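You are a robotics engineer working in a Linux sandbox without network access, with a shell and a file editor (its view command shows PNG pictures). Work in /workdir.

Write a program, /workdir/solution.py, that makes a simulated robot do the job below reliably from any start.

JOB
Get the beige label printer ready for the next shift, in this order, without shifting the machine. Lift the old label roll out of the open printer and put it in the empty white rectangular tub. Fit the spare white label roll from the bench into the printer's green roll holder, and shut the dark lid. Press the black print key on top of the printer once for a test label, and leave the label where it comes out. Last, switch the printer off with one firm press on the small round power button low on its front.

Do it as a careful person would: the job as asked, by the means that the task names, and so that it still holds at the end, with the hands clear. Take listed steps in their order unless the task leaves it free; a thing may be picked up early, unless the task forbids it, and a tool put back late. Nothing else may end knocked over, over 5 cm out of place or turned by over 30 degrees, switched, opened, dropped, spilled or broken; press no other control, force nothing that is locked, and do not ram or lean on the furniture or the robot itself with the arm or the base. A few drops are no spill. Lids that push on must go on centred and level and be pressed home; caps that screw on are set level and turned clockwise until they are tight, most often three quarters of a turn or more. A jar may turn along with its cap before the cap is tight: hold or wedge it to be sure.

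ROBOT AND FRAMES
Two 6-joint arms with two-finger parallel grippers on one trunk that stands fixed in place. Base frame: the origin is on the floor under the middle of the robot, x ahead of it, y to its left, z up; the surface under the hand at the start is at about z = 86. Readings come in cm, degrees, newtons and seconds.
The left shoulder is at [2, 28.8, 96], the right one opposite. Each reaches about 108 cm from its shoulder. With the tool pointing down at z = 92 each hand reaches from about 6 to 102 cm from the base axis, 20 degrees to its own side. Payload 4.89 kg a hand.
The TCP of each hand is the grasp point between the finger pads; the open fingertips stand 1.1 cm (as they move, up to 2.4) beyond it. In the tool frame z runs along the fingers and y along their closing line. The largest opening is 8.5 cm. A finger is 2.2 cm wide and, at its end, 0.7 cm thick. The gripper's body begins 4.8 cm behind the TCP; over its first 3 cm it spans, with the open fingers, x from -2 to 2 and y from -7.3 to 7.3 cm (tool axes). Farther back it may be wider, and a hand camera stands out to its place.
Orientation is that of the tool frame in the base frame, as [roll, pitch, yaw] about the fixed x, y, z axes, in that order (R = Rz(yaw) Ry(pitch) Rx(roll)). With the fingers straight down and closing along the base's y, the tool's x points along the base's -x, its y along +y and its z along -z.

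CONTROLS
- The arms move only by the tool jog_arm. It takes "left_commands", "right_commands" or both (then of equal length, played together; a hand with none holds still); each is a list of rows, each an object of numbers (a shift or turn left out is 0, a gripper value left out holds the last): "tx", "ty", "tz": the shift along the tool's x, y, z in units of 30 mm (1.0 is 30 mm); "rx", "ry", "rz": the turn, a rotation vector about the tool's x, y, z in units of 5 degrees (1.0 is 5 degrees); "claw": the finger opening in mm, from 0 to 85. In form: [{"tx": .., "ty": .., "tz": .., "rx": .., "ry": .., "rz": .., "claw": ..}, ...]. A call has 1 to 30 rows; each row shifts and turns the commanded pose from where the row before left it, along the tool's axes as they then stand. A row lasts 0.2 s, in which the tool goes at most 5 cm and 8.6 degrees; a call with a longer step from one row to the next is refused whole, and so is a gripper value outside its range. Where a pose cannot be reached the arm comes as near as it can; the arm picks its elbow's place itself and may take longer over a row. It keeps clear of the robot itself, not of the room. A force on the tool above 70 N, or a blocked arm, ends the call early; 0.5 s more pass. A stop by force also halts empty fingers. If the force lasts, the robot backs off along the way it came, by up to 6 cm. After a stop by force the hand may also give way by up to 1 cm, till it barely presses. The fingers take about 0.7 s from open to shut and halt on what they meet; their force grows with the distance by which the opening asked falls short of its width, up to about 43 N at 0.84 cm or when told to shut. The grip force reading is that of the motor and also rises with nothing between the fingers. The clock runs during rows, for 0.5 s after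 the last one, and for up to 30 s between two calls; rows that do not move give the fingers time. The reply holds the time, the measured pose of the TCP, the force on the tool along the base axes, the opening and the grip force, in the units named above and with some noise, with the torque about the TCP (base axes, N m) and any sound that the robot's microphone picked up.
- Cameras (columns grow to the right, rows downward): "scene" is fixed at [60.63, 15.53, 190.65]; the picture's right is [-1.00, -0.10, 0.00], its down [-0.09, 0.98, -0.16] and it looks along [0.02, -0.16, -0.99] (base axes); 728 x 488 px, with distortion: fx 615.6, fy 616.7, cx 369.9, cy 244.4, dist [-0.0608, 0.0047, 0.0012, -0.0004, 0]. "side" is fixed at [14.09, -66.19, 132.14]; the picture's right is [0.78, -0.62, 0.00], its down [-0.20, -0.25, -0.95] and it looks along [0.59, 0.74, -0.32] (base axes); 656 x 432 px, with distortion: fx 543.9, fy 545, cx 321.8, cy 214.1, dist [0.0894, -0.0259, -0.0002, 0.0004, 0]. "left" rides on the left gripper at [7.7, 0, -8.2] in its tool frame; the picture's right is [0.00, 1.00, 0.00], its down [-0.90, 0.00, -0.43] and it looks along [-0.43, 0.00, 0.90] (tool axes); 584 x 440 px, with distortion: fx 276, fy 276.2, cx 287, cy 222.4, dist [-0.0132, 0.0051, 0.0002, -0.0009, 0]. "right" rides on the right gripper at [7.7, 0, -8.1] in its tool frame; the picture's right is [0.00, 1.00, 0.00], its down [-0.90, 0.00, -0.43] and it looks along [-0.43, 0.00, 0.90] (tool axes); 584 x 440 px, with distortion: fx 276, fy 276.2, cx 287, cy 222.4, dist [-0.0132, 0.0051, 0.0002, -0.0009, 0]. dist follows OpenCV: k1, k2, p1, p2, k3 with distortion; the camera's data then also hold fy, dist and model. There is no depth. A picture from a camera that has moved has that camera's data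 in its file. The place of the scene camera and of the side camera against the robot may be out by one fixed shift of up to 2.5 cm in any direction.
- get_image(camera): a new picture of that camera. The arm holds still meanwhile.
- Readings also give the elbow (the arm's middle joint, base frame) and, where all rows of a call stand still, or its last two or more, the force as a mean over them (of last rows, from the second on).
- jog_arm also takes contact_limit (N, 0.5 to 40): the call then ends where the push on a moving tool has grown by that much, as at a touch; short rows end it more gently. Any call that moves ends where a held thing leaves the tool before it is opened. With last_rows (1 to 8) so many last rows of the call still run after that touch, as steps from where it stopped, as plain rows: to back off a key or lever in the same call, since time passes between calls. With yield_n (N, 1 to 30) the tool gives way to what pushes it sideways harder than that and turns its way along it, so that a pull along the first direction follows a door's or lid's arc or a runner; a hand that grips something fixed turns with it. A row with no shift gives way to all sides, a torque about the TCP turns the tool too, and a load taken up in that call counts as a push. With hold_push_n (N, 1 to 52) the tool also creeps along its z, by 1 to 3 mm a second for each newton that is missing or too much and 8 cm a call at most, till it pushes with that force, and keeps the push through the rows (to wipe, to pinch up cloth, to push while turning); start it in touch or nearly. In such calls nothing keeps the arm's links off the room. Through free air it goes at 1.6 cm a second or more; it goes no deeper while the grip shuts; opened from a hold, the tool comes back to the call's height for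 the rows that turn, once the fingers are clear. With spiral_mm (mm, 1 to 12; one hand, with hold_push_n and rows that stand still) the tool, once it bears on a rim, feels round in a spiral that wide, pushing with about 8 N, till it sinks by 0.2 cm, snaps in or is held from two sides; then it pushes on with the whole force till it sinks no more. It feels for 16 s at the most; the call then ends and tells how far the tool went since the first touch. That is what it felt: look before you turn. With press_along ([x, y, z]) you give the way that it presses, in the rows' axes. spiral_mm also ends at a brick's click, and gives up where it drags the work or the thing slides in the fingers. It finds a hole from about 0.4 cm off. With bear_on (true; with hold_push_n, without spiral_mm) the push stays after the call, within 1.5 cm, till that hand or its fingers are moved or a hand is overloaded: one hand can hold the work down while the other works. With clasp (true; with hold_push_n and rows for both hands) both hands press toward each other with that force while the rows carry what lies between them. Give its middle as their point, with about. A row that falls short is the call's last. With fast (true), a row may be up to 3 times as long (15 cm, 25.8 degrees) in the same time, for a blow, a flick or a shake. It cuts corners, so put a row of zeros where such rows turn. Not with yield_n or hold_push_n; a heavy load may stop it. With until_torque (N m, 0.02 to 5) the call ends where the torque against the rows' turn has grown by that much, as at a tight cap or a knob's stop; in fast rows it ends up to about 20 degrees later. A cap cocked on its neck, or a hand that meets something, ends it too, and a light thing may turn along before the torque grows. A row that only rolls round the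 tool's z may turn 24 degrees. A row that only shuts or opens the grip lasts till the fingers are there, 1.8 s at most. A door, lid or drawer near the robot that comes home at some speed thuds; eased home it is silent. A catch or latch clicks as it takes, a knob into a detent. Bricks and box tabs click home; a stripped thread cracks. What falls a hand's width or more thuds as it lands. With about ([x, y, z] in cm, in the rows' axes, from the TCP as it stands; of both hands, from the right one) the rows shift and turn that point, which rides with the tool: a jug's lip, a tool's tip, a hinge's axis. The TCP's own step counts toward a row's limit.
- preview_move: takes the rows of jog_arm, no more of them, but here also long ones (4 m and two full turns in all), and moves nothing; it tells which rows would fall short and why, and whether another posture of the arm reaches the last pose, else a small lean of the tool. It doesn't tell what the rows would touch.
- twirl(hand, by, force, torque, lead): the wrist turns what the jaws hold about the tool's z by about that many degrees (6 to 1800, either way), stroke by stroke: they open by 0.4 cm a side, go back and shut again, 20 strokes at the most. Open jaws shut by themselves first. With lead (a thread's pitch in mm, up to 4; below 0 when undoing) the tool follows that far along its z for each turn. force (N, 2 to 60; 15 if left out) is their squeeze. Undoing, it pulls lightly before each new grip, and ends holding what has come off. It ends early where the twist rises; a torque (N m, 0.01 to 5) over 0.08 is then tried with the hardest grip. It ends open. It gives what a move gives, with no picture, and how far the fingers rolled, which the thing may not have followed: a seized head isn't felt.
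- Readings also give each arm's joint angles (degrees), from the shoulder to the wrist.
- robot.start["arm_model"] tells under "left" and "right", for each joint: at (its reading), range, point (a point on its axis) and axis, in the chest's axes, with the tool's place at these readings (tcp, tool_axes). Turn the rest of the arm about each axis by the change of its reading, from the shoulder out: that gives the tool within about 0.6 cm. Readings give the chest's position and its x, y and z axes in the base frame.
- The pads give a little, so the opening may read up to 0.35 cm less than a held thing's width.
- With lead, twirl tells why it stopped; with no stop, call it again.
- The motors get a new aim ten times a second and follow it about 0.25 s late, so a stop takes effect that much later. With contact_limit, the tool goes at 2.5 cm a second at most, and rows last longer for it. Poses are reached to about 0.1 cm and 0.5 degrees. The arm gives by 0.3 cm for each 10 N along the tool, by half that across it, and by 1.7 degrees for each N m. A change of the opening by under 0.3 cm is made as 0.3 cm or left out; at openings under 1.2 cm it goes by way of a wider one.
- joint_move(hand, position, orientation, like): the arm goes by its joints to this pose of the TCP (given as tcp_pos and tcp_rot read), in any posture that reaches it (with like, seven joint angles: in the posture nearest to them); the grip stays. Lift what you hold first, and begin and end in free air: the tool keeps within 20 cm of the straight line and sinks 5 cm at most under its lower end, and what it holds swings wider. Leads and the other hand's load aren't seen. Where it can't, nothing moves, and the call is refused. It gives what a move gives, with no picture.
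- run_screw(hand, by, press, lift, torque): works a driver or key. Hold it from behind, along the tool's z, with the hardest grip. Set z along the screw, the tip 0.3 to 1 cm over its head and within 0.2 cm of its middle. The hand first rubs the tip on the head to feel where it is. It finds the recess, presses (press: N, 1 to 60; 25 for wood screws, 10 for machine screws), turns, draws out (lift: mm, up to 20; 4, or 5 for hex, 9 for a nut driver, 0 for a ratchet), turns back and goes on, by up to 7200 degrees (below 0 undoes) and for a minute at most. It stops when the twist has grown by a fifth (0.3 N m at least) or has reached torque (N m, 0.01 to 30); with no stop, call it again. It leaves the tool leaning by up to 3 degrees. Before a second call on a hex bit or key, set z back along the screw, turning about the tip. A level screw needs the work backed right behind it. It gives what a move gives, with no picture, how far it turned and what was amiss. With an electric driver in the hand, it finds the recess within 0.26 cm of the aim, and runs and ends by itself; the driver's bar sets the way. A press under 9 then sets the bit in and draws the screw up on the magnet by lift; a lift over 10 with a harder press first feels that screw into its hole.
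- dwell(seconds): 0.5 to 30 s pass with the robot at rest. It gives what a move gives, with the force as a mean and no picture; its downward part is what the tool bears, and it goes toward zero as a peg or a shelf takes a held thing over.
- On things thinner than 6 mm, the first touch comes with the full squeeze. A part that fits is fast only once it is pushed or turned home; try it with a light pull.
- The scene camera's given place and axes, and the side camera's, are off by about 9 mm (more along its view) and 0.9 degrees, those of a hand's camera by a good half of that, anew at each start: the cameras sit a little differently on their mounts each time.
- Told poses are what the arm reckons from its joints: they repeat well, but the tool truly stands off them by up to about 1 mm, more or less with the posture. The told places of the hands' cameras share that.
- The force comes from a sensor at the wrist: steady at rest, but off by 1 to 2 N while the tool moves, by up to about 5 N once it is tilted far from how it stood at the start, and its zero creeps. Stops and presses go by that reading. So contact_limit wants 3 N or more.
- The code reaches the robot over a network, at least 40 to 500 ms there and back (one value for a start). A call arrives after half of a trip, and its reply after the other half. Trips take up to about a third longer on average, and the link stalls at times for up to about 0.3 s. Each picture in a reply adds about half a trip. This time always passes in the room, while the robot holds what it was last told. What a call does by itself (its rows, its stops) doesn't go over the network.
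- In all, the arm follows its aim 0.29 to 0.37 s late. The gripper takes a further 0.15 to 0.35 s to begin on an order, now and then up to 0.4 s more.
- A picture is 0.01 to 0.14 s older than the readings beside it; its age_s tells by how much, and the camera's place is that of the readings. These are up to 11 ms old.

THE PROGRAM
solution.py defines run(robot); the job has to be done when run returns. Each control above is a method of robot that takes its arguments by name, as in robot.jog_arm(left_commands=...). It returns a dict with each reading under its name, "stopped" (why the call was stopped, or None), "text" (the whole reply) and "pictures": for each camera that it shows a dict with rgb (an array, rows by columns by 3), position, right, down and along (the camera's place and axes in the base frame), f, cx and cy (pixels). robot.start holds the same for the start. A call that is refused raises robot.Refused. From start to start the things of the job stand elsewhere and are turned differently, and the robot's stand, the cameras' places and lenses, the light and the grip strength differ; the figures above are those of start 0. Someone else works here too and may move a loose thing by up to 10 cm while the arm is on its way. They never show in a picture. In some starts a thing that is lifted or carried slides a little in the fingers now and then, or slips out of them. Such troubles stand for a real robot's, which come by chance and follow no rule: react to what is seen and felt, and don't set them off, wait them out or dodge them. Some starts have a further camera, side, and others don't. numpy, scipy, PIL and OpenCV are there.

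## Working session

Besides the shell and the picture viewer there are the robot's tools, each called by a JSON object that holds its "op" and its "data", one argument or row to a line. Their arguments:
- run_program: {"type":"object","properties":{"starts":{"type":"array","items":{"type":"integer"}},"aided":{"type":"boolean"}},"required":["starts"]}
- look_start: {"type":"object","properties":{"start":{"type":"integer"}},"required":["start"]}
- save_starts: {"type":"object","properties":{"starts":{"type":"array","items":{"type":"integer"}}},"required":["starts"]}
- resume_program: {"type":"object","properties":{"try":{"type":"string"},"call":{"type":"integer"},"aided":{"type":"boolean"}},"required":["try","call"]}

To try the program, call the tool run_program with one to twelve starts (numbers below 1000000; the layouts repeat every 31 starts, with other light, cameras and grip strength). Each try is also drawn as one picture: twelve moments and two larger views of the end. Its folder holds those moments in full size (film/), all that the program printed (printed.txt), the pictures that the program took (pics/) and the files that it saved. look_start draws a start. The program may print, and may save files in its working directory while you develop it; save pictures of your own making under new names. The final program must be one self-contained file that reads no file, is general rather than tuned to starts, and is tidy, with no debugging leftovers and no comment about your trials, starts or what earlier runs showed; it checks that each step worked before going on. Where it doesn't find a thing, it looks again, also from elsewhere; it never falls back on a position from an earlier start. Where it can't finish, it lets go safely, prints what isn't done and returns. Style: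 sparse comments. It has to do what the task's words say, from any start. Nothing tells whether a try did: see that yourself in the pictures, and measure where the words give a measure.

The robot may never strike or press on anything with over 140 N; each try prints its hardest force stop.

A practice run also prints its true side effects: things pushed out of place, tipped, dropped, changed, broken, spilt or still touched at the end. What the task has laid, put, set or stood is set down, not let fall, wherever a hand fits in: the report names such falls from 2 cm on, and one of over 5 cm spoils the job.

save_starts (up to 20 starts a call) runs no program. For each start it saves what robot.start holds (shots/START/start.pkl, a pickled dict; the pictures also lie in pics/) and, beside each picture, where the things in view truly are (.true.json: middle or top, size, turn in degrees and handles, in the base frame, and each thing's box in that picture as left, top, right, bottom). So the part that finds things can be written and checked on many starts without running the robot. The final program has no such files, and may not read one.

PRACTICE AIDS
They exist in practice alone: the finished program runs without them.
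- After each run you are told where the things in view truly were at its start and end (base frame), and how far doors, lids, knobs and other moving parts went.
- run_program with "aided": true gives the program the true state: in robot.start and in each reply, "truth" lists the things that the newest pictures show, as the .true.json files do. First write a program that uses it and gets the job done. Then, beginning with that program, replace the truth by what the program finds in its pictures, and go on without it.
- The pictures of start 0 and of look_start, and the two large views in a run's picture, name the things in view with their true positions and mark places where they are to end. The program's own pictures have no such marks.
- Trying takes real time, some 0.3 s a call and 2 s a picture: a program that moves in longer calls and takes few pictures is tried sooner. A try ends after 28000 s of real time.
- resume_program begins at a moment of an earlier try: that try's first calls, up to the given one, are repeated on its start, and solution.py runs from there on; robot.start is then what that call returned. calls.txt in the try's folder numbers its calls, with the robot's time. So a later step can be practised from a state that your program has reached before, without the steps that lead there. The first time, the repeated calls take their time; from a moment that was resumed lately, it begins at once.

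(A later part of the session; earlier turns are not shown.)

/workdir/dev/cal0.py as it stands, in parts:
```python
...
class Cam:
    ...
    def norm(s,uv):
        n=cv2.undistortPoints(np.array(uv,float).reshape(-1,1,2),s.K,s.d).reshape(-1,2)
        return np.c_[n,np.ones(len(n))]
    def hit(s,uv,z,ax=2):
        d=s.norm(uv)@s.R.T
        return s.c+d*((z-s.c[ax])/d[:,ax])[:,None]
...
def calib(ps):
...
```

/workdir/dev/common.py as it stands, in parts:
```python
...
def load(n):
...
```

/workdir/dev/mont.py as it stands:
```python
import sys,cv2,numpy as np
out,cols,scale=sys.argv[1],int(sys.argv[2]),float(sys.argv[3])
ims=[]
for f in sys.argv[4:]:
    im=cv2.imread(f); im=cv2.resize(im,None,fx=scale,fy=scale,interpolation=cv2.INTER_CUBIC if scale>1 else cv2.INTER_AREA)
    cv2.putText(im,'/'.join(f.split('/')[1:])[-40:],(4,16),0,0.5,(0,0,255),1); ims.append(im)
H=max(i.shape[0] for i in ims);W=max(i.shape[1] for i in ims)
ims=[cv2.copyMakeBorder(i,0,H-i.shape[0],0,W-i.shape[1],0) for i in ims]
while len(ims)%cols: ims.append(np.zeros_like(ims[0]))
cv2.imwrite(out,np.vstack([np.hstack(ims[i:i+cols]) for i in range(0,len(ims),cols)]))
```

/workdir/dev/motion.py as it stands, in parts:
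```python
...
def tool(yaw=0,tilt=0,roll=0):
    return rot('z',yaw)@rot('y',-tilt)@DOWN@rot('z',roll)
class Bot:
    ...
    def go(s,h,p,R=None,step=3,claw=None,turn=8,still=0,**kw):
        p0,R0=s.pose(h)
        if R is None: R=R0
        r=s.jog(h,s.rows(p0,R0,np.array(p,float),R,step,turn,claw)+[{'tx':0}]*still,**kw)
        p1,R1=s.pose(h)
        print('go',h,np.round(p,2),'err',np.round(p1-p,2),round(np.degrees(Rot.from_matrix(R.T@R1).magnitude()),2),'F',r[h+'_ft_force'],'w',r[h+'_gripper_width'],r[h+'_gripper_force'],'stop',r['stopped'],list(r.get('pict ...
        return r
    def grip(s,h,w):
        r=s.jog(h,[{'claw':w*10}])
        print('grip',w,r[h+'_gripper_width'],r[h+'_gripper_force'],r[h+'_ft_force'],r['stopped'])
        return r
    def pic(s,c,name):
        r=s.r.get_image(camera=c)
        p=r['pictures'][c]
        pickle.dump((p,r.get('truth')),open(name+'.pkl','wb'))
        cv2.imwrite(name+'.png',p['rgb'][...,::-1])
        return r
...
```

View /workdir/view/z.jpg

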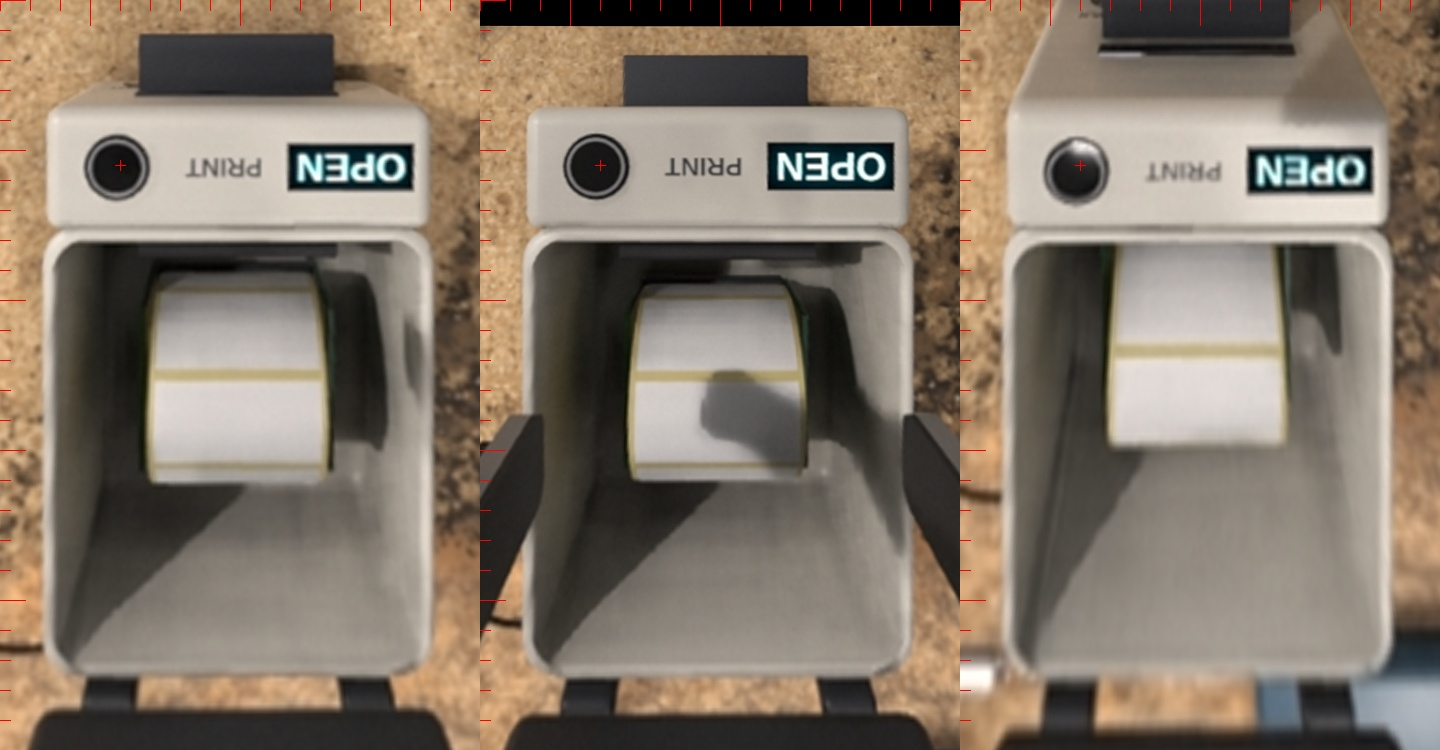

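```bash
cd /workdir; cp dev/motion.py solution.py; cat >> solution.py <<'E'
def show(r):
    for t in r['truth']:
        if 'key' not in t['name']: print('    ',t['name'],t.get('centre',t.get('top')),t.get('yaw'),t.get('tilt'),t.get('now'))
def run(robot):
    b=Bot(robot)
    T=robot.start['truth']
    rolls=sorted([t for t in T if t['name']=='label roll'],key=lambda t:-t['centre'][2])
    old,new=[np.array(t['centre']) for t in rolls]
    tub=[t for t in T if t['name']=='sorting tub'][0]
    h='left'
    for i,(y,t,d) in enumerate([(0,0,[-14,0]),(35,-5,[-14,-2]),(-35,-5,[-14,2]),(0,25,[-20,0])]):
        b.go(h,[old[0]+d[0],old[1]+d[1],106],tool(y,t),still=1); b.pic(h,f'c{i}')
    R=tool(0,12); z=R[:,2]
    g=old-2.6*z
    b.go(h,g+[-2,0,9],R,claw=7.6,still=1); b.pic(h,'d0')
    b.go(h,g+[0,0,3],R)
    b.go(h,g,R,step=.5,contact_limit=6); b.pic(h,'d1')
    b.grip(h,0)
    b.go(h,g+[0,0,5],R,step=1,still=3); show(b.pic(h,'d2'))
    b.go(h,g+[-3,0,11],R,step=1.5,still=3); show(b.pic(h,'d3'))
    b.go(h,g+[-10,-5,11],R,step=1.5,still=3); show(b.pic(h,'d4'))
    R=tool(tub['yaw'],12); z=R[:,2]
    c=np.array(tub['top'])+[0,0,3.6]
    b.go(h,c-2.6*z+[0,0,11],R,still=3); show(b.pic(h,'d5'))
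    b.go(h,c-2.6*z+[0,0,5.5],R,still=3); show(b.pic(h,'d6'))
    b.go(h,c-2.6*z+[0,0,1],R,still=3)
    b.go(h,c-2.6*z+[0,0,-.5],R,step=.2,contact_limit=4); show(b.pic(h,'d7'))
    b.grip(h,7.6)
    b.go(h,c-2.6*z+[0,0,9],R,still=1); show(b.pic(h,'d8'))
    b.go(h,old+[-10,-5,14],tool(0,5))
    b.go(h,old+[-2,0,9],tool(0,5),claw=8.5,still=1); b.pic(h,'e0')
    b.go(h,old+[-4,2,10],tool(-50,0),still=1); b.pic(h,'e1')
    R=tool(0,12); z=R[:,2]
    g=new-2.6*z
    b.go(h,g+[0,0,12],R,still=1); show(b.pic(h,'e2'))
    b.go(h,g+[0,0,3],R)
    b.go(h,g,R,step=.5,contact_limit=6)
    b.grip(h,0)
    b.go(h,g+[0,0,12],R,still=3); show(b.pic(h,'e3'))
    g=old-2.6*z
    b.go(h,g+[-3,0,11],R,still=3)
    b.go(h,g+[0,0,5],R,still=3);  show(b.pic(h,'e4'))
    b.go(h,g+[0,0,-.5],R,step=.3,contact_limit=5); r=b.pic(h,'e5'); show(r); print(b.last['text'])
    b.grip(h,7.6)
    b.go(h,g+[0,0,4],R,step=1)
    b.go(h,g+[-3,0,10],R,still=1); show(b.pic(h,'e6'))
E
```

```text
(no output)
```

{"op": "run_program", "data": {
  "starts": [0],
  "aided": true
}}

```text
start 0: the program ran to its end; ended at 75 s after 51 calls; force stops 0; side effects: none; picture: runs/004_start0/film.png
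truly, at the start (base frame, cm): label roll middle [84.7, 10.0, 90.4], turned -90.0 degrees; sorting tub top [71.6, -26.7, 86.2], turned -12.0 degrees; label roll middle [67.3, 26.0, 89.5], turned -90.0 degrees; printer lid middle [91.7, 10.0, 102.6], turned to 78.0 degrees (shut 0.0, open 105.0); print key middle [75.5, 6.0, 94.7], slid to -0.0 (shut 0.0, open 0.2); printer power key middle [73.5, 6.0, 88.5], slid to -0.0 (shut 0.0, open 0.2); label printer middle [82.2, 10.0, 90.7], turned -90.0 degrees
truly, at the end (base frame, cm): label roll middle [85.6, 9.9, 90.3], turned -90.0 degrees; sorting tub top [71.6, -26.7, 86.2], turned -12.0 degrees; label roll middle [82.0, 10.0, 96.5], turned -90.0 degrees; printer lid middle [93.1, 9.9, 102.6], turned to 83.0 degrees (shut 0.0, open 105.0); print key middle [76.2, 6.0, 94.7], slid to -0.0 (shut 0.0, open 0.2); printer power key middle [74.3, 6.0, 88.5], slid to -0.0 (shut 0.0, open 0.2); label printer middle [82.9, 10.0, 90.7], turned -90.0 degrees; jar lid middle [82.0, 27.0, 93.1], turned -90.0 degrees; small parts jar middle [82.0, 27.0, 89.7], turned -90.0 degrees; lock box key middle [83.4, -11.1, 86.3], turned -70.0 degrees; white charging plug middle [108.5, -1.2, 86.3], turned 0.0 degrees; power bank middle [110.0, 18.5, 86.8], turned 0.0 degrees; sorting tub middle [71.6, -26.7, 88.0], turned -12.0 degrees; white charging cord middle [109.0, -17.3, 86.3]; black printer cord middle [110.7, -17.3, 87.8]
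truly, parts that move: printer lid turns from 0 (shut) to 105 (open) degrees: 78 at the start, 77.8 to 83.1 on the way, 83 at the end; print key slides from 0 (shut) to 2 (open) mm: -0 at the start, -0 to -0 on the way, -0 at the end; printer power key slides from 0 (shut) to 2 (open) mm: -0 at the start, -0 to -0 on the way, -0 at the end; power strip switch turns from -12 (shut) to 12 (open) degrees: 12 at the start, 12 to 12 on the way, 12 at the end; top left drawer slides from 0 (shut) to 420 (open) mm: 0 at the start, 0 to 0 on the way, 0 at the end; spray bottle trigger turns from 0 (shut) to 20 (open) degrees: -0 at the start, -0 to -0 on the way, -0 at the end
ong as the tool got [] 69.2
     label roll [86.1, 9.9, 90.4] -90.0 3 None
     sorting tub [71.6, -26.7, 86.2] -12.0 None None
     label roll [84.6, 10.0, 97.4] -90.0 12 None
     printer lid [93.1, 9.9, 102.6] None None 83.1
     label printer [82.9, 10.0, 90.7] -90.0 0 None
     jar lid [82.0, 27.0, 93.1] -90.0 0 None
     small parts jar [82.0, 27.0, 89.7] -90.0 0 None
     white charging plug [108.5, -1.2, 86.3] 0.0 90 None
     power bank [110.0, 18.5, 86.8] 0.0 90 None
     white charging cord [109.0, -17.3, 86.3] None None None
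     black printer cord [110.7, -17.3, 87.8] None None None
     sorting tub [71.6, -26.7, 88.0] -12.0 0 None
     power strip switch [125.5, 6.4, 90.1] None None 12.0
t: 69.2
left_tcp_pos: [84.19, 10.03, 99.58]
left_tcp_rot: [-179.9, 12.5, 180.0]
left_ft_force: [-0.3, -0.6, -1.5]
left_moment: [0.07, -0.03, 0.07]
left_gripper_width: 6.2
left_gripper_force: 42.5
left_joint angles: [13.9, 44.6, 0.0, 52.9, 109.7, 92.9, 13.6]
left_elbow: [34.81, 34.09, 126.21]
right_tcp_pos: [37.36, -10.32, 123.66]
right_tcp_rot: [-180.0, 0.0, -180.0]
right_ft_force: [-0.3, 0.4, -0.1]
right_moment: [-0.05, -0.04, -0.02]
right_gripper_width: 8.51
right_gripper_force: 0.0
right_joint angles: [27.8, -7.4, 0.0, 83.1, 75.7, 90.0, 27.8]
right_elbow: [0.81, -43.91, 138.11]
left joints allow a turn about the tool's z of: [180.0, -160.0]
chest position: [0.01, -0.01, 96.0]
chest axes: [[1.0, 0.0, 0.0], [0.0, 1.0, 0.0], [0.0, 0.0, 1.0]]
stopped in row 3 (left hand): the force on the tool changed by as much as was asked; the commanded pose now lies on the row's line, as far along as the tool got
grip 7.6 7.68 0.1 [0.2, -0.1, -1.9] None
go left [84.16 10.   96.94] err [0.02 0.05 0.03] 0.1 F [0.5, -0.2, -1.3] w 7.68 0.0 stop None [] 72.5
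go left [ 81.16  10.   102.94] err [-0.04 -0.06 -0.01] 0.2 F [0.0, 0.3, -2.0] w 7.68 0.0 stop None [] 74.1
     label roll [85.6, 9.9, 90.3] -90.0 11 None
     sorting tub [71.6, -26.7, 86.2] -12.0 None None
     label roll [82.0, 10.0, 96.5] -90.0 42 None
     printer lid [93.1, 9.9, 102.6] None None 83.0
     label printer [82.9, 10.0, 90.7] -90.0 0 None
     jar lid [82.0, 27.0, 93.1] -90.0 0 None
     small parts jar [82.0, 27.0, 89.7] -90.0 0 None
     white charging plug [108.5, -1.2, 86.3] 0.0 90 None
     power bank [110.0, 18.5, 86.8] 0.0 90 None
     sorting tub [71.6, -26.7, 88.0] -12.0 0 None
     white charging cord [109.0, -17.3, 86.3] None None None
     black printer cord [110.7, -17.3, 87.8] None None None
```

```bash
cd /workdir; grep -E "^go|^grip|label roll|label printer|printer lid" runs/004_start0/printed.txt | cut -c1-170 | head -50;  python3 dev/mont.py view/m.jpg 3 0.8 runs/004_start0/d[0-4].png runs/004_start0/e[23].png
```

```text
go left [ 70.7  10.  106. ] err [-0.08  0.01  0.  ] 0.0 F [-0.6, 0.5, -0.7] w 8.51 0.1 stop None [] 4.2
go left [ 70.7   8.  106. ] err [0.03 0.   0.06] 0.22 F [-0.6, 0.3, -0.2] w 8.51 0.0 stop None [] 6.5
go left [ 70.7  12.  106. ] err [0.   0.01 0.04] 0.42 F [-0.6, -0.2, -0.4] w 8.51 0.2 stop None [] 9.7
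go left [ 64.7  10.  106. ] err [-0.04 -0.04 -0.11] 0.24 F [1.7, -0.2, -2.1] w 8.51 0.0 stop None [] 12.2
go left [ 82.16  10.   101.94] err [0.01 0.09 0.01] 0.35 F [-0.2, 0.5, -1.0] w 7.63 0.1 stop None [] 14.8
go left [84.16 10.   95.94] err [ 0.01 -0.07  0.16] 0.39 F [0.2, 0.0, -0.6] w 7.63 0.0 stop None [] 16.6
go left [84.16 10.   92.94] err [ 0.02  0.   -0.11] 0.22 F [-0.4, 0.0, -0.9] w 7.63 0.0 stop None [] 18.8
grip 0 7.52 42.1 [1.5, 2.1, 0.2] None
go left [84.16 10.   97.94] err [-0.05 -0.01 -1.32] 0.14 F [0.1, 0.7, -1.7] w 2.93 1.6 stop stopped in row 5 (left hand): the held thing left the tool; the commanded pose
     label roll [85.4, 9.9, 90.4] -90.0 14 None
     label roll [67.3, 26.0, 89.5] -90.0 11 None
     printer lid [93.1, 9.9, 102.6] None None 83.1
     label printer [82.9, 10.0, 90.7] -90.0 0 None
go left [ 81.16  10.   103.94] err [-0.04 -0.01  0.02] 0.1 F [0.7, -0.3, -1.6] w 0.0 33.4 stop None [] 26.0
     label roll [85.4, 9.9, 90.4] -90.0 14 None
     label roll [67.3, 26.0, 89.5] -90.0 11 None
     printer lid [93.1, 9.9, 102.6] None None 83.1
     label printer [82.9, 10.0, 90.7] -90.0 0 None
go left [ 74.16   5.   103.94] err [ 0.01 -0.01 -0.  ] 0.1 F [-0.5, 0.0, -0.9] w 0.0 33.6 stop None [] 29.0
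     label roll [85.4, 9.9, 90.4] -90.0 14 None
     label roll [67.3, 26.0, 89.5] -90.0 11 None
     printer lid [93.1, 9.9, 102.6] None None 83.1
     label printer [82.9, 10.0, 90.7] -90.0 0 None
go left [ 71.07 -26.59 103.34] err [0.31 4.63 0.15] 1.93 F [0.6, 0.0, -1.8] w 0.0 33.4 stop None [] 32.3
     label roll [85.4, 9.9, 90.4] -90.0 14 None
     label roll [67.3, 26.0, 89.5] -90.0 11 None
     printer lid [93.1, 9.9, 102.6] None None 83.1
     label printer [82.9, 10.0, 90.7] -90.0 0 None
go left [ 71.07 -26.59  97.84] err [0.02 3.26 3.7 ] 1.01 F [-0.1, 0.1, -1.2] w 0.0 33.0 stop None [] 34.0
     label roll [85.4, 9.9, 90.4] -90.0 14 None
     label roll [67.3, 26.0, 89.5] -90.0 11 None
     printer lid [93.1, 9.9, 102.6] None None 83.1
     label printer [82.9, 10.0, 90.7] -90.0 0 None
go left [ 71.07 -26.59  93.34] err [-0.12  0.11  0.05] 0.5 F [0.0, 0.0, -0.7] w 0.0 32.9 stop None [] 36.5
go left [ 71.07 -26.59  91.84] err [ 0.1  -0.05 -0.02] 0.22 F [0.4, 0.1, -1.0] w 0.0 33.4 stop None [] 38.9
     label roll [85.4, 9.9, 90.4] -90.0 14 None
     label roll [67.3, 26.0, 89.5] -90.0 11 None
     printer lid [93.1, 9.9, 102.6] None None 83.1
     label printer [82.9, 10.0, 90.7] -90.0 0 None
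grip 7.6 7.63 0.0 [0.4, 0.4, -1.2] None
go left [ 71.07 -26.59 101.34] err [-0.02  0.04 -8.35] 0.26 F [1.0, -0.6, -1.4] w 7.63 0.0 stop None [] 42.4
     label roll [85.4, 9.9, 90.4] -90.0 14 None
     label roll [67.3, 26.0, 89.5] -90.0 11 None
     printer lid [93.1, 9.9, 102.6] None None 83.1
     label printer [82.9, 10.0, 90.7] -90.0 0 None
go left [ 74.7   5.  104.4] err [-0.04 -0.01  0.  ] 0.33 F [0.1, 0.3, -0.7] w 7.63 0.0 stop None [] 45.9
go left [82.7 10.  99.4] err [ 0.03  0.01 -0.04] 0.38 F [-0.1, 0.2, -1.7] w 8.51 0.0 stop None [] 47.8
go left [ 80.7  12.  100.4] err [-0.01 -0.04 -0.01] 0.41 F [0.1, 0.2, -1.1] w 8.51 0.0 stop None [] 50.5
go left [ 66.76  26.   104.04] err [-0.01  0.03 -0.03] 0.31 F [0.3, -0.3, -1.4] w 8.51 0.0 stop None [] 53.3
     label roll [85.4, 9.9, 90.4] -90.0 14 None
```

View /workdir/view/m.jpg

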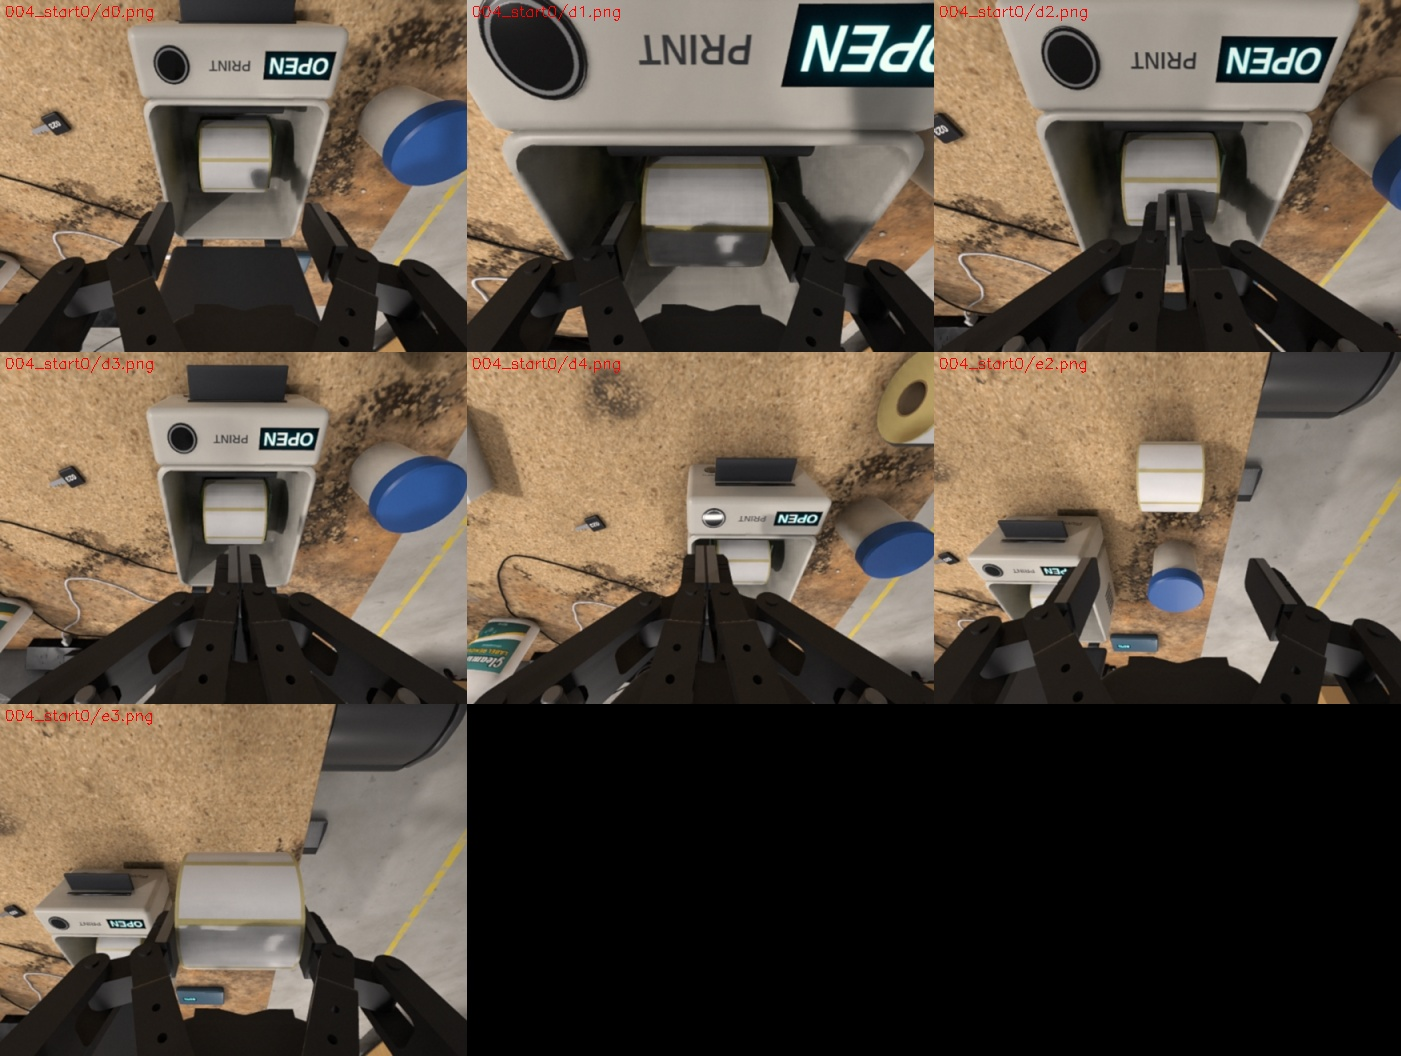

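```bash
cd /workdir; cat > dev/t2.py <<'E'
from cal0 import *
L=lambda f:pickle.load(open(f,'rb'))[0]
ps=[L(f'runs/004_start0/c{i}.pkl') for i in range(4)]
x=calib(ps); np.save('dev/fix0.npy',x)
ims=[]
def g(im): return (255*(im[...,::-1]/255.)**0.45).astype(np.uint8).copy()
for f,y in (('004_start0/e1',13.5),('004_start0/e1',6.5),('004_start0/d1',6.4),('004_start0/d1',13.6)):
    c=Cam(L(f'runs/{f}.pkl'),x)
    print(c.c)
a=cv2.resize(g(L('runs/004_start0/e1.pkl')['rgb'][100:320,170:430]),None,fx=3,fy=3,interpolation=cv2.INTER_CUBIC)
b=cv2.resize(g(L('runs/004_start0/d1.pkl')['rgb'][150:370,170:430]),None,fx=3,fy=3,interpolation=cv2.INTER_CUBIC)
cv2.imwrite('view/z.jpg',np.hstack([a,b]))
E
python3 dev/t2.py
```

```text
0 1 684 670
0 2 603 582
0 3 689 673
1 2 456 438
1 3 433 420
2 3 385 362
[-4.5700e-01  6.3400e-01 -1.4000e+00  5.0000e-03 -3.7300e-01 -1.8900e-01
  8.5879e+01] 0.10553091467512843 [0.014 0.017 0.033 0.031 0.022 0.025 0.014]
[ 75.33230987  17.50959058 110.1946706 ]
[ 75.33230987  17.50959058 110.1946706 ]
[ 74.58437877   9.61820003 100.74614493]
[ 74.58437877   9.61820003 100.74614493]
```

View /workdir/view/z.jpg

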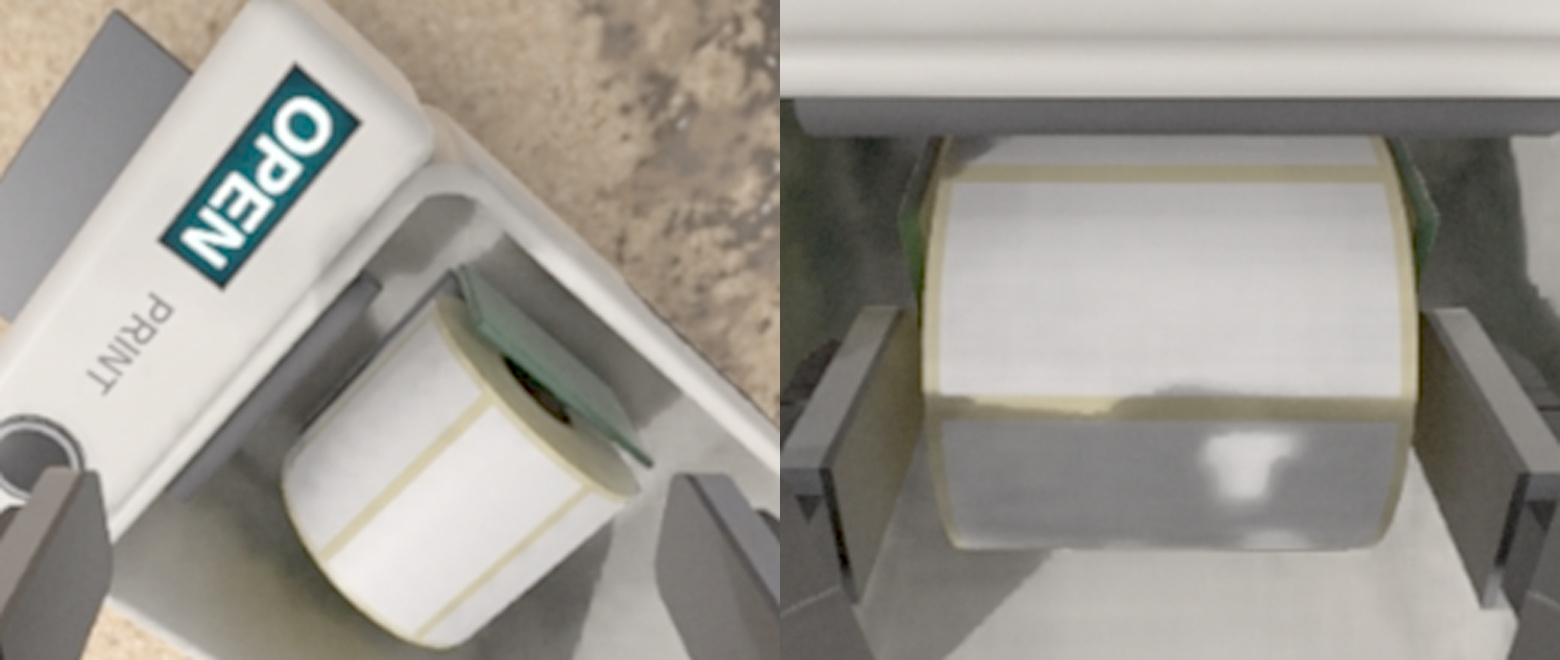

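```bash
cd /workdir; cat > dev/t3.py <<'E'
from cal0 import *
L=lambda f:pickle.load(open(f'runs/{f}.pkl','rb'))[0]
x=np.load('dev/fix0.npy'); x[2]+=0.12
def tri(obs):
    A=np.zeros((3,3));b=np.zeros(3);ds=[]
    for c,uv in obs:
        d=(c.norm([uv])@c.R.T)[0]; d/=np.linalg.norm(d); M=np.eye(3)-np.outer(d,d); A+=M;b+=M@c.c;ds.append((M,c.c))
    p=np.linalg.solve(A,b); return p.round(2),[round(np.linalg.norm(M@(p-c)),2) for M,c in ds]
e1=Cam(L('004_start0/e1'),x); e1.c=e1.c-[.7,-.05,0]
d1=Cam(L('004_start0/d1'),x); a2=Cam(L('003_start0/a2'),x)
z=lambda u,v,u0,v0,s:(u0+(u+.5)/s-.5,v0+(v+.5)/s-.5)
print(tri([(e1,z(480,325,170,100,3)),(d1,z(657,215,170,150,3)),(a2,z(1517-880,270,190,140,4))]))
print(tri([(d1,z(122,220,170,150,3)),(a2,z(1092-880,268,190,140,4))]))
for y in (13.5,13.75): print(e1.hit([z(652,465,170,100,3),z(480,325,170,100,3),z(462,268,170,100,3)],y,1))
print('tip',d1.hit([z(908-780,310,170,150,3)],10.0-3.815,1),d1.hit([z(1425-780,310,170,150,3)],10.0+3.815,1))
E
python3 dev/t3.py
```

```text
(array([81.75, 13.73, 91.49]), [np.float64(0.13), np.float64(0.07), np.float64(0.06)])
(array([81.65,  6.29, 91.63]), [np.float64(0.02), np.float64(0.02)])
[[88.97630918 13.5        90.26786935]
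 [82.21034173 13.5        90.6436075 ]
 [82.35701705 13.5        85.79981288]]
[[88.08650801 13.75       91.50011437]
 [81.74123012 13.75       91.85249014]
 [81.87878556 13.75       87.30986957]]
tip [[83.14791539  6.185      91.86285745]] [[83.21935133 13.815      91.7671771 ]]
```

```bash
cd /workdir; cp dev/motion.py solution.py; cat >> solution.py <<'E'
def show(r):
    print('    ',[(t['name'][-9:],t.get('centre',t.get('top')),t.get('yaw'),t.get('now')) for t in r['truth'] if t['name'] in('label roll','label printer','printer lid','print key','printer power key')])
def run(robot):
    b=Bot(robot)
    T=robot.start['truth']
    rolls=sorted([t for t in T if t['name']=='label roll'],key=lambda t:-t['centre'][2])
    old,new=[np.array(t['centre']) for t in rolls]
    tub=[t for t in T if t['name']=='sorting tub'][0]
    b.go('left',[40,45,120],tool(0,0))
    h='right'
    R=tool(0,18); z=R[:,2]; D=3.8
    g=old-D*z
    b.go(h,g+[-6,0,9],R,claw=7.8,still=1); b.pic(h,'d0')
    b.go(h,g+[0,0,3],R)
    b.go(h,g,R,step=.5,contact_limit=6)
    b.grip(h,0); b.pic(h,'d1')
    b.go(h,g+[0,0,5],R,step=1,still=3); show(b.pic(h,'d2'))
    b.go(h,g+[-3,0,9.5],R,step=1.5,still=3)
    b.go(h,g+[-10,-15,9.5],R,step=1.5,still=3); show(b.pic(h,'d4'))
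    R=tool(tub['yaw'],5); z=R[:,2]
    c=np.array(tub['top'])+[0,0,3.6]
    b.go(h,c-D*z+[0,0,11],R,still=3); show(b.pic(h,'d5'))
    b.go(h,c-D*z+[0,0,5.5],R,still=3); show(b.pic(h,'d6'))
    b.go(h,c-D*z+[0,0,1],R,still=3)
    b.go(h,c-D*z+[0,0,-.5],R,step=.2,contact_limit=4); show(b.pic(h,'d7'))
    b.grip(h,7.6)
    b.go(h,c-D*z+[0,0,9],R,still=1); show(b.pic(h,'d8'))
    b.go(h,[45,-40,115],tool())
    h='left'
    b.go(h,old+[-10,0,14],tool(0,5))
    b.go(h,old+[-2,0,9],tool(0,5),claw=8.5,still=1); b.pic(h,'e0')
    b.go(h,old+[-4,2,10],tool(-50,0),still=1); b.pic(h,'e1')
    R=tool(0,10); z=R[:,2]; D=3.7
    g=new-D*z
    b.go(h,g+[0,0,10],R,still=1); show(b.pic(h,'e2'))
    b.go(h,g+[0,0,3],R)
    b.go(h,g,R,step=.5,contact_limit=6)
    b.grip(h,0)
    b.go(h,g+[0,0,10.5],R,still=3); show(b.pic(h,'e3'))
    g=old-D*z
    b.go(h,g+[-3,0,10],R,still=3)
    b.go(h,g+[0,0,6],R,still=3);  show(b.pic(h,'e4'))
    b.go(h,g+[0,0,-.5],R,step=.3,contact_limit=5); r=b.pic(h,'e5'); show(r)
    b.grip(h,7.6)
    b.go(h,g+[0,0,4],R,step=1)
    b.go(h,g+[-3,0,10],R,still=1); show(b.pic(h,'e6'))
    piv=np.array([92.7,10,95])
    R=tool(0,40); z=R[:,2]; x=R[:,0]
    def at(th,r=15.2,off=1.2):
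        t=np.radians(th); return piv+r*np.array([-np.cos(t),0,np.sin(t)])+off*np.array([np.sin(t),0,np.cos(t)])
    def tcp(th): return at(th)-1.1*x+(2.0-2.4)*z
    b.go(h,[78,10,114],R,claw=0,still=1); show(b.pic(h,'f0'))
    b.go(h,tcp(84)+[0,0,3],R)
    b.go(h,tcp(84),R)
    for th in (78,72,66,60,54,48,40,32,24,16):
        b.go(h,tcp(th),R,step=.5,still=2,contact_limit=10); show(b.pic('side',f'g{th}'))
E
```

```text
(no output)
```

{"op": "run_program", "data": {
  "starts": [0],
  "aided": true
}}

```text
start 0: the program ran to its end; ended at 106 s after 68 calls; force stops 0; side effects: none; picture: runs/005_start0/film.png
truly, at the start (base frame, cm): label roll middle [84.7, 10.0, 90.4], turned -90.0 degrees; sorting tub top [71.6, -26.7, 86.2], turned -12.0 degrees; label roll middle [67.3, 26.0, 89.5], turned -90.0 degrees; printer lid middle [91.7, 10.0, 102.6], turned to 78.0 degrees (shut 0.0, open 105.0); print key middle [75.5, 6.0, 94.7], slid to -0.0 (shut 0.0, open 0.2); printer power key middle [73.5, 6.0, 88.5], slid to -0.0 (shut 0.0, open 0.2); label printer middle [82.2, 10.0, 90.7], turned -90.0 degrees
truly, at the end (base frame, cm): label roll middle [71.8, -26.8, 89.9], turned -102.0 degrees; sorting tub top [71.6, -26.7, 86.2], turned -12.0 degrees; label roll middle [84.7, 10.0, 90.3], turned -90.0 degrees; printer lid middle [85.3, 10.0, 97.0], turned to 10.8 degrees (shut 0.0, open 105.0); print key middle [75.5, 6.0, 94.7], slid to -0.0 (shut 0.0, open 0.2); printer power key middle [73.5, 6.0, 88.5], slid to -0.0 (shut 0.0, open 0.2); label printer middle [82.2, 10.0, 90.7], turned -90.0 degrees; jar lid middle [82.0, 27.0, 93.1], turned -90.0 degrees; small parts jar middle [82.0, 27.0, 89.7], turned -90.0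 degrees; lock box key middle [83.4, -11.1, 86.3], turned -70.0 degrees; sponge middle [45.0, -52.0, 87.6]; white charging plug middle [108.5, -1.2, 86.3], turned 0.0 degrees; power bank middle [110.0, 18.5, 86.8], turned 0.0 degrees; sorting tub middle [71.6, -26.7, 88.0], turned -12.0 degrees; white charging cord middle [109.0, -17.3, 86.3]; bag of air fittings middle [76.9, -50.0, 87.5], turned -75.0 degrees
truly, parts that move: printer lid turns from 0 (shut) to 105 (open) degrees: 78 at the start, 10.8 to 78 on the way, 10.8 at the end; print key slides from 0 (shut) to 2 (open) mm: -0 at the start, -0 to -0 on the way, -0 at the end; printer power key slides from 0 (shut) to 2 (open) mm: -0 at the start, -0 to -0 on the way, -0 at the end; power strip switch turns from -12 (shut) to 12 (open) degrees: 12 at the start, 12 to 12 on the way, 12 at the end; top left drawer slides from 0 (shut) to 420 (open) mm: 0 at the start, 0 to 0 on the way, 0 at the end; spray bottle trigger turns from 0 (shut) to 20 (open) degrees: -0 at the start, -0 to -0 on the way, -0 at the end
('power key', [73.5, 6.0, 88.5], None, -0.0), ('l printer', [82.2, 10.0, 90.7], -90.0, None)]
go left [ 85.32  10.   109.02] err [ 0.01 -0.04 -0.02] 0.25 F [1.9, -1.8, -2.6] w 0.0 34.5 stop None [] 92.8
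     [('abel roll', [71.8, -26.8, 89.9], -102.0, None), ('abel roll', [84.7, 10.0, 90.3], -90.0, None), ('inter lid', [88.7, 10.0, 101.5], None, 53.5), ('print key', [75.5, 6.0, 94.7], None, -0.0), ('power key', [73.5, 6.0, 88.5], None, -0.0), ('l printer', [82.2, 10.0, 90.7], -90.0, None)]
go left [ 84.01  10.   108.11] err [-0.02  0.09  0.04] 0.46 F [1.7, -0.8, -2.3] w 0.0 34.5 stop None [] 95.2
     [('abel roll', [71.8, -26.8, 89.9], -102.0, None), ('abel roll', [84.7, 10.0, 90.3], -90.0, None), ('inter lid', [88.0, 10.0, 101.0], None, 47.2), ('print key', [75.5, 6.0, 94.7], None, -0.0), ('power key', [73.5, 6.0, 88.5], None, -0.0), ('l printer', [82.2, 10.0, 90.7], -90.0, None)]
go left [ 82.41  10.   106.7 ] err [-0.03 -0.08 -0.01] 0.25 F [2.1, -0.6, -2.4] w 0.0 34.8 stop None [] 97.8
     [('abel roll', [71.8, -26.8, 89.9], -102.0, None), ('abel roll', [84.7, 10.0, 90.3], -90.0, None), ('inter lid', [87.1, 10.0, 100.2], None, 37.9), ('print key', [75.5, 6.0, 94.7], None, -0.0), ('power key', [73.5, 6.0, 88.5], None, -0.0), ('l printer', [82.2, 10.0, 90.7], -90.0, None)]
go left [ 81.03  10.   105.09] err [ 0.08  0.06 -0.01] 0.25 F [1.8, -1.3, -2.8] w 0.0 34.6 stop None [] 100.3
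     [('abel roll', [71.8, -26.8, 89.9], -102.0, None), ('abel roll', [84.7, 10.0, 90.3], -90.0, None), ('inter lid', [86.3, 10.0, 99.2], None, 28.9), ('print key', [75.5, 6.0, 94.7], None, -0.0), ('power key', [73.5, 6.0, 88.5], None, -0.0), ('l printer', [82.2, 10.0, 90.7], -90.0, None)]
go left [ 79.89  10.   103.29] err [-0.02 -0.04 -0.01] 0.25 F [1.6, -1.1, -2.4] w 0.0 34.8 stop None [] 102.9
     [('abel roll', [71.8, -26.8, 89.9], -102.0, None), ('abel roll', [84.7, 10.0, 90.3], -90.0, None), ('inter lid', [85.7, 10.0, 98.1], None, 19.7), ('print key', [75.5, 6.0, 94.7], None, -0.0), ('power key', [73.5, 6.0, 88.5], None, -0.0), ('l printer', [82.2, 10.0, 90.7], -90.0, None)]
go left [ 79.01  10.   101.36] err [-0.05  0.02 -0.01] 0.43 F [1.0, -1.9, -2.2] w 0.0 34.5 stop None [] 105.5
     [('abel roll', [71.8, -26.8, 89.9], -102.0, None), ('abel roll', [84.7, 10.0, 90.3], -90.0, None), ('inter lid', [85.3, 10.0, 97.0], None, 10.8), ('print key', [75.5, 6.0, 94.7], None, -0.0), ('power key', [73.5, 6.0, 88.5], None, -0.0), ('l printer', [82.2, 10.0, 90.7], -90.0, None)]
```

```bash
cd /workdir; grep -E "^go|^grip" runs/005_start0/printed.txt | cut -c1-130 | head -36;  python3 dev/mont.py view/m.jpg 4 0.75 runs/005_start0/d[125678].png runs/005_start0/e[0145].png runs/005_start0/g{78,24}.png
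```

```text
go left [ 40  45 120] err [-0.01  0.02 -0.04] 0.1 F [-1.2, -0.1, -0.9] w 8.51 0.1 stop None [] 2.8
go right [ 77.53  10.   103.01] err [ 0.02  0.07 -0.08] 0.22 F [-0.7, 0.3, 0.3] w 7.81 0.1 stop None [] 7.2
go right [83.53 10.   97.01] err [-0.04  0.02  0.06] 0.32 F [-1.0, 0.6, 0.4] w 7.83 0.0 stop None [] 9.0
go right [83.53 10.   94.01] err [-0.01 -0.01 -0.02] 0.22 F [-0.5, 0.5, 0.6] w 7.81 0.1 stop None [] 11.2
grip 0 6.2 43.2 [-0.3, 0.3, 0.5] None
go right [83.53 10.   99.01] err [ 0.03 -0.02 -0.03] 0.22 F [-0.8, 0.5, -2.6] w 6.2 43.3 stop None [] 16.5
go right [ 80.53  10.   103.51] err [-0.02  0.01 -0.02] 0.46 F [-0.1, 0.5, -2.0] w 6.2 43.1 stop None [] 19.0
go right [ 73.53  -5.   103.51] err [ 0.   -0.02  0.09] 0.41 F [-0.5, 0.7, -1.8] w 6.2 43.0 stop None [] 22.8
go right [ 71.28 -26.63 104.59] err [ 0.03  0.04 -0.08] 0.42 F [0.0, 0.1, -1.6] w 6.2 42.7 stop None [] 26.2
go right [ 71.28 -26.63  99.09] err [-0.04 -0.04  0.01] 0.36 F [-0.2, 0.1, -1.4] w 6.2 42.9 stop None [] 28.4
go right [ 71.28 -26.63  94.59] err [-0.02  0.05 -0.05] 0.36 F [0.0, 0.2, -1.8] w 6.2 43.4 stop None [] 30.5
go right [ 71.28 -26.63  93.09] err [ 0.03 -0.04  0.63] 0.36 F [-0.4, 0.3, 0.6] w 6.2 42.6 stop stopped in row 7 (right hand): the
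grip 7.6 7.68 0.0 [-0.5, 0.5, 0.3] None
go right [ 71.28 -26.63 102.59] err [-0.07 -0.03 -0.06] 0.38 F [-0.3, 0.5, 0.0] w 7.68 0.0 stop None [] 36.0
go right [ 45 -40 115] err [-0.11  0.17  0.02] 0.32 F [0.4, 0.5, -0.1] w 7.68 0.1 stop None [] 39.5
go left [ 74.7  10.  104.4] err [0.01 0.   0.  ] 0.37 F [0.6, 0.5, -1.3] w 8.51 0.1 stop None [] 44.1
go left [82.7 10.  99.4] err [-0.01  0.03 -0.03] 0.39 F [-0.7, 0.4, -0.7] w 8.51 0.1 stop None [] 45.9
go left [ 80.7  12.  100.4] err [-0.02 -0.04  0.05] 0.17 F [-0.6, -0.1, -1.0] w 8.51 0.1 stop None [] 48.7
go left [ 66.66  26.   103.14] err [-0.04 -0.04  0.11] 0.24 F [0.6, -0.4, -0.9] w 8.51 0.1 stop None [] 51.4
go left [66.66 26.   96.14] err [-0.01  0.08 -0.07] 0.14 F [0.9, -0.6, -1.6] w 8.51 0.1 stop None [] 53.2
go left [66.66 26.   93.14] err [0.03 0.   0.03] 0.4 F [1.0, -0.1, -1.0] w 8.51 0.0 stop None [] 55.3
grip 0 6.2 42.5 [0.6, 0.0, -0.8] None
go left [ 66.66  26.   103.64] err [0.04 0.   0.01] 0.14 F [0.1, -0.1, -3.9] w 6.2 42.3 stop None [] 59.7
go left [ 81.06  10.   104.04] err [0.02 0.05 0.03] 0.14 F [0.1, -0.4, -3.1] w 6.2 42.7 stop None [] 63.1
go left [ 84.06  10.   100.04] err [-0.01 -0.04  0.04] 0.14 F [-0.2, 0.0, -2.3] w 6.2 42.3 stop None [] 64.9
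go left [84.06 10.   93.54] err [ 0.05 -0.02  0.48] 0.1 F [-0.1, 0.2, -0.9] w 6.2 42.4 stop stopped in row 22 (left hand): the for
grip 7.6 7.68 0.0 [0.1, -0.1, -1.2] None
go left [84.06 10.   98.04] err [ 0.04  0.   -0.07] 0.1 F [0.1, 0.0, -1.7] w 7.68 0.0 stop None [] 74.3
go left [ 81.06  10.   104.04] err [-0.04  0.01  0.03] 0.1 F [1.3, -0.3, -1.4] w 7.68 0.1 stop None [] 76.0
go left [ 78  10 114] err [-0.06  0.07 -0.04] 0.43 F [1.3, -1.4, -2.9] w 0.0 35.1 stop None [] 78.1
go left [ 92.89  10.   114.26] err [ 0.01  0.01 -0.08] 0.31 F [1.0, -0.7, -2.7] w 0.0 34.4 stop None [] 80.3
go left [ 92.89  10.   111.26] err [-0.01  0.01  0.12] 0.54 F [1.1, -1.1, -2.1] w 0.0 34.4 stop None [] 81.3
go left [ 91.3   10.   111.13] err [ 0.   -0.04 -0.05] 0.23 F [2.3, -1.5, -3.4] w 0.0 34.1 stop None [] 83.3
go left [ 89.73  10.   110.84] err [ 0.03  0.   -0.  ] 0.31 F [1.2, -0.9, -2.2] w 0.0 34.9 stop None [] 85.7
go left [ 88.2   10.   110.39] err [-0.02  0.    0.02] 0.25 F [1.7, -1.7, -2.5] w 0.0 34.3 stop None [] 88.1
go left [ 86.72  10.   109.78] err [ 0.03 -0.01 -0.01] 0.25 F [1.7, -1.6, -2.2] w 0.0 34.5 stop None [] 90.5
```

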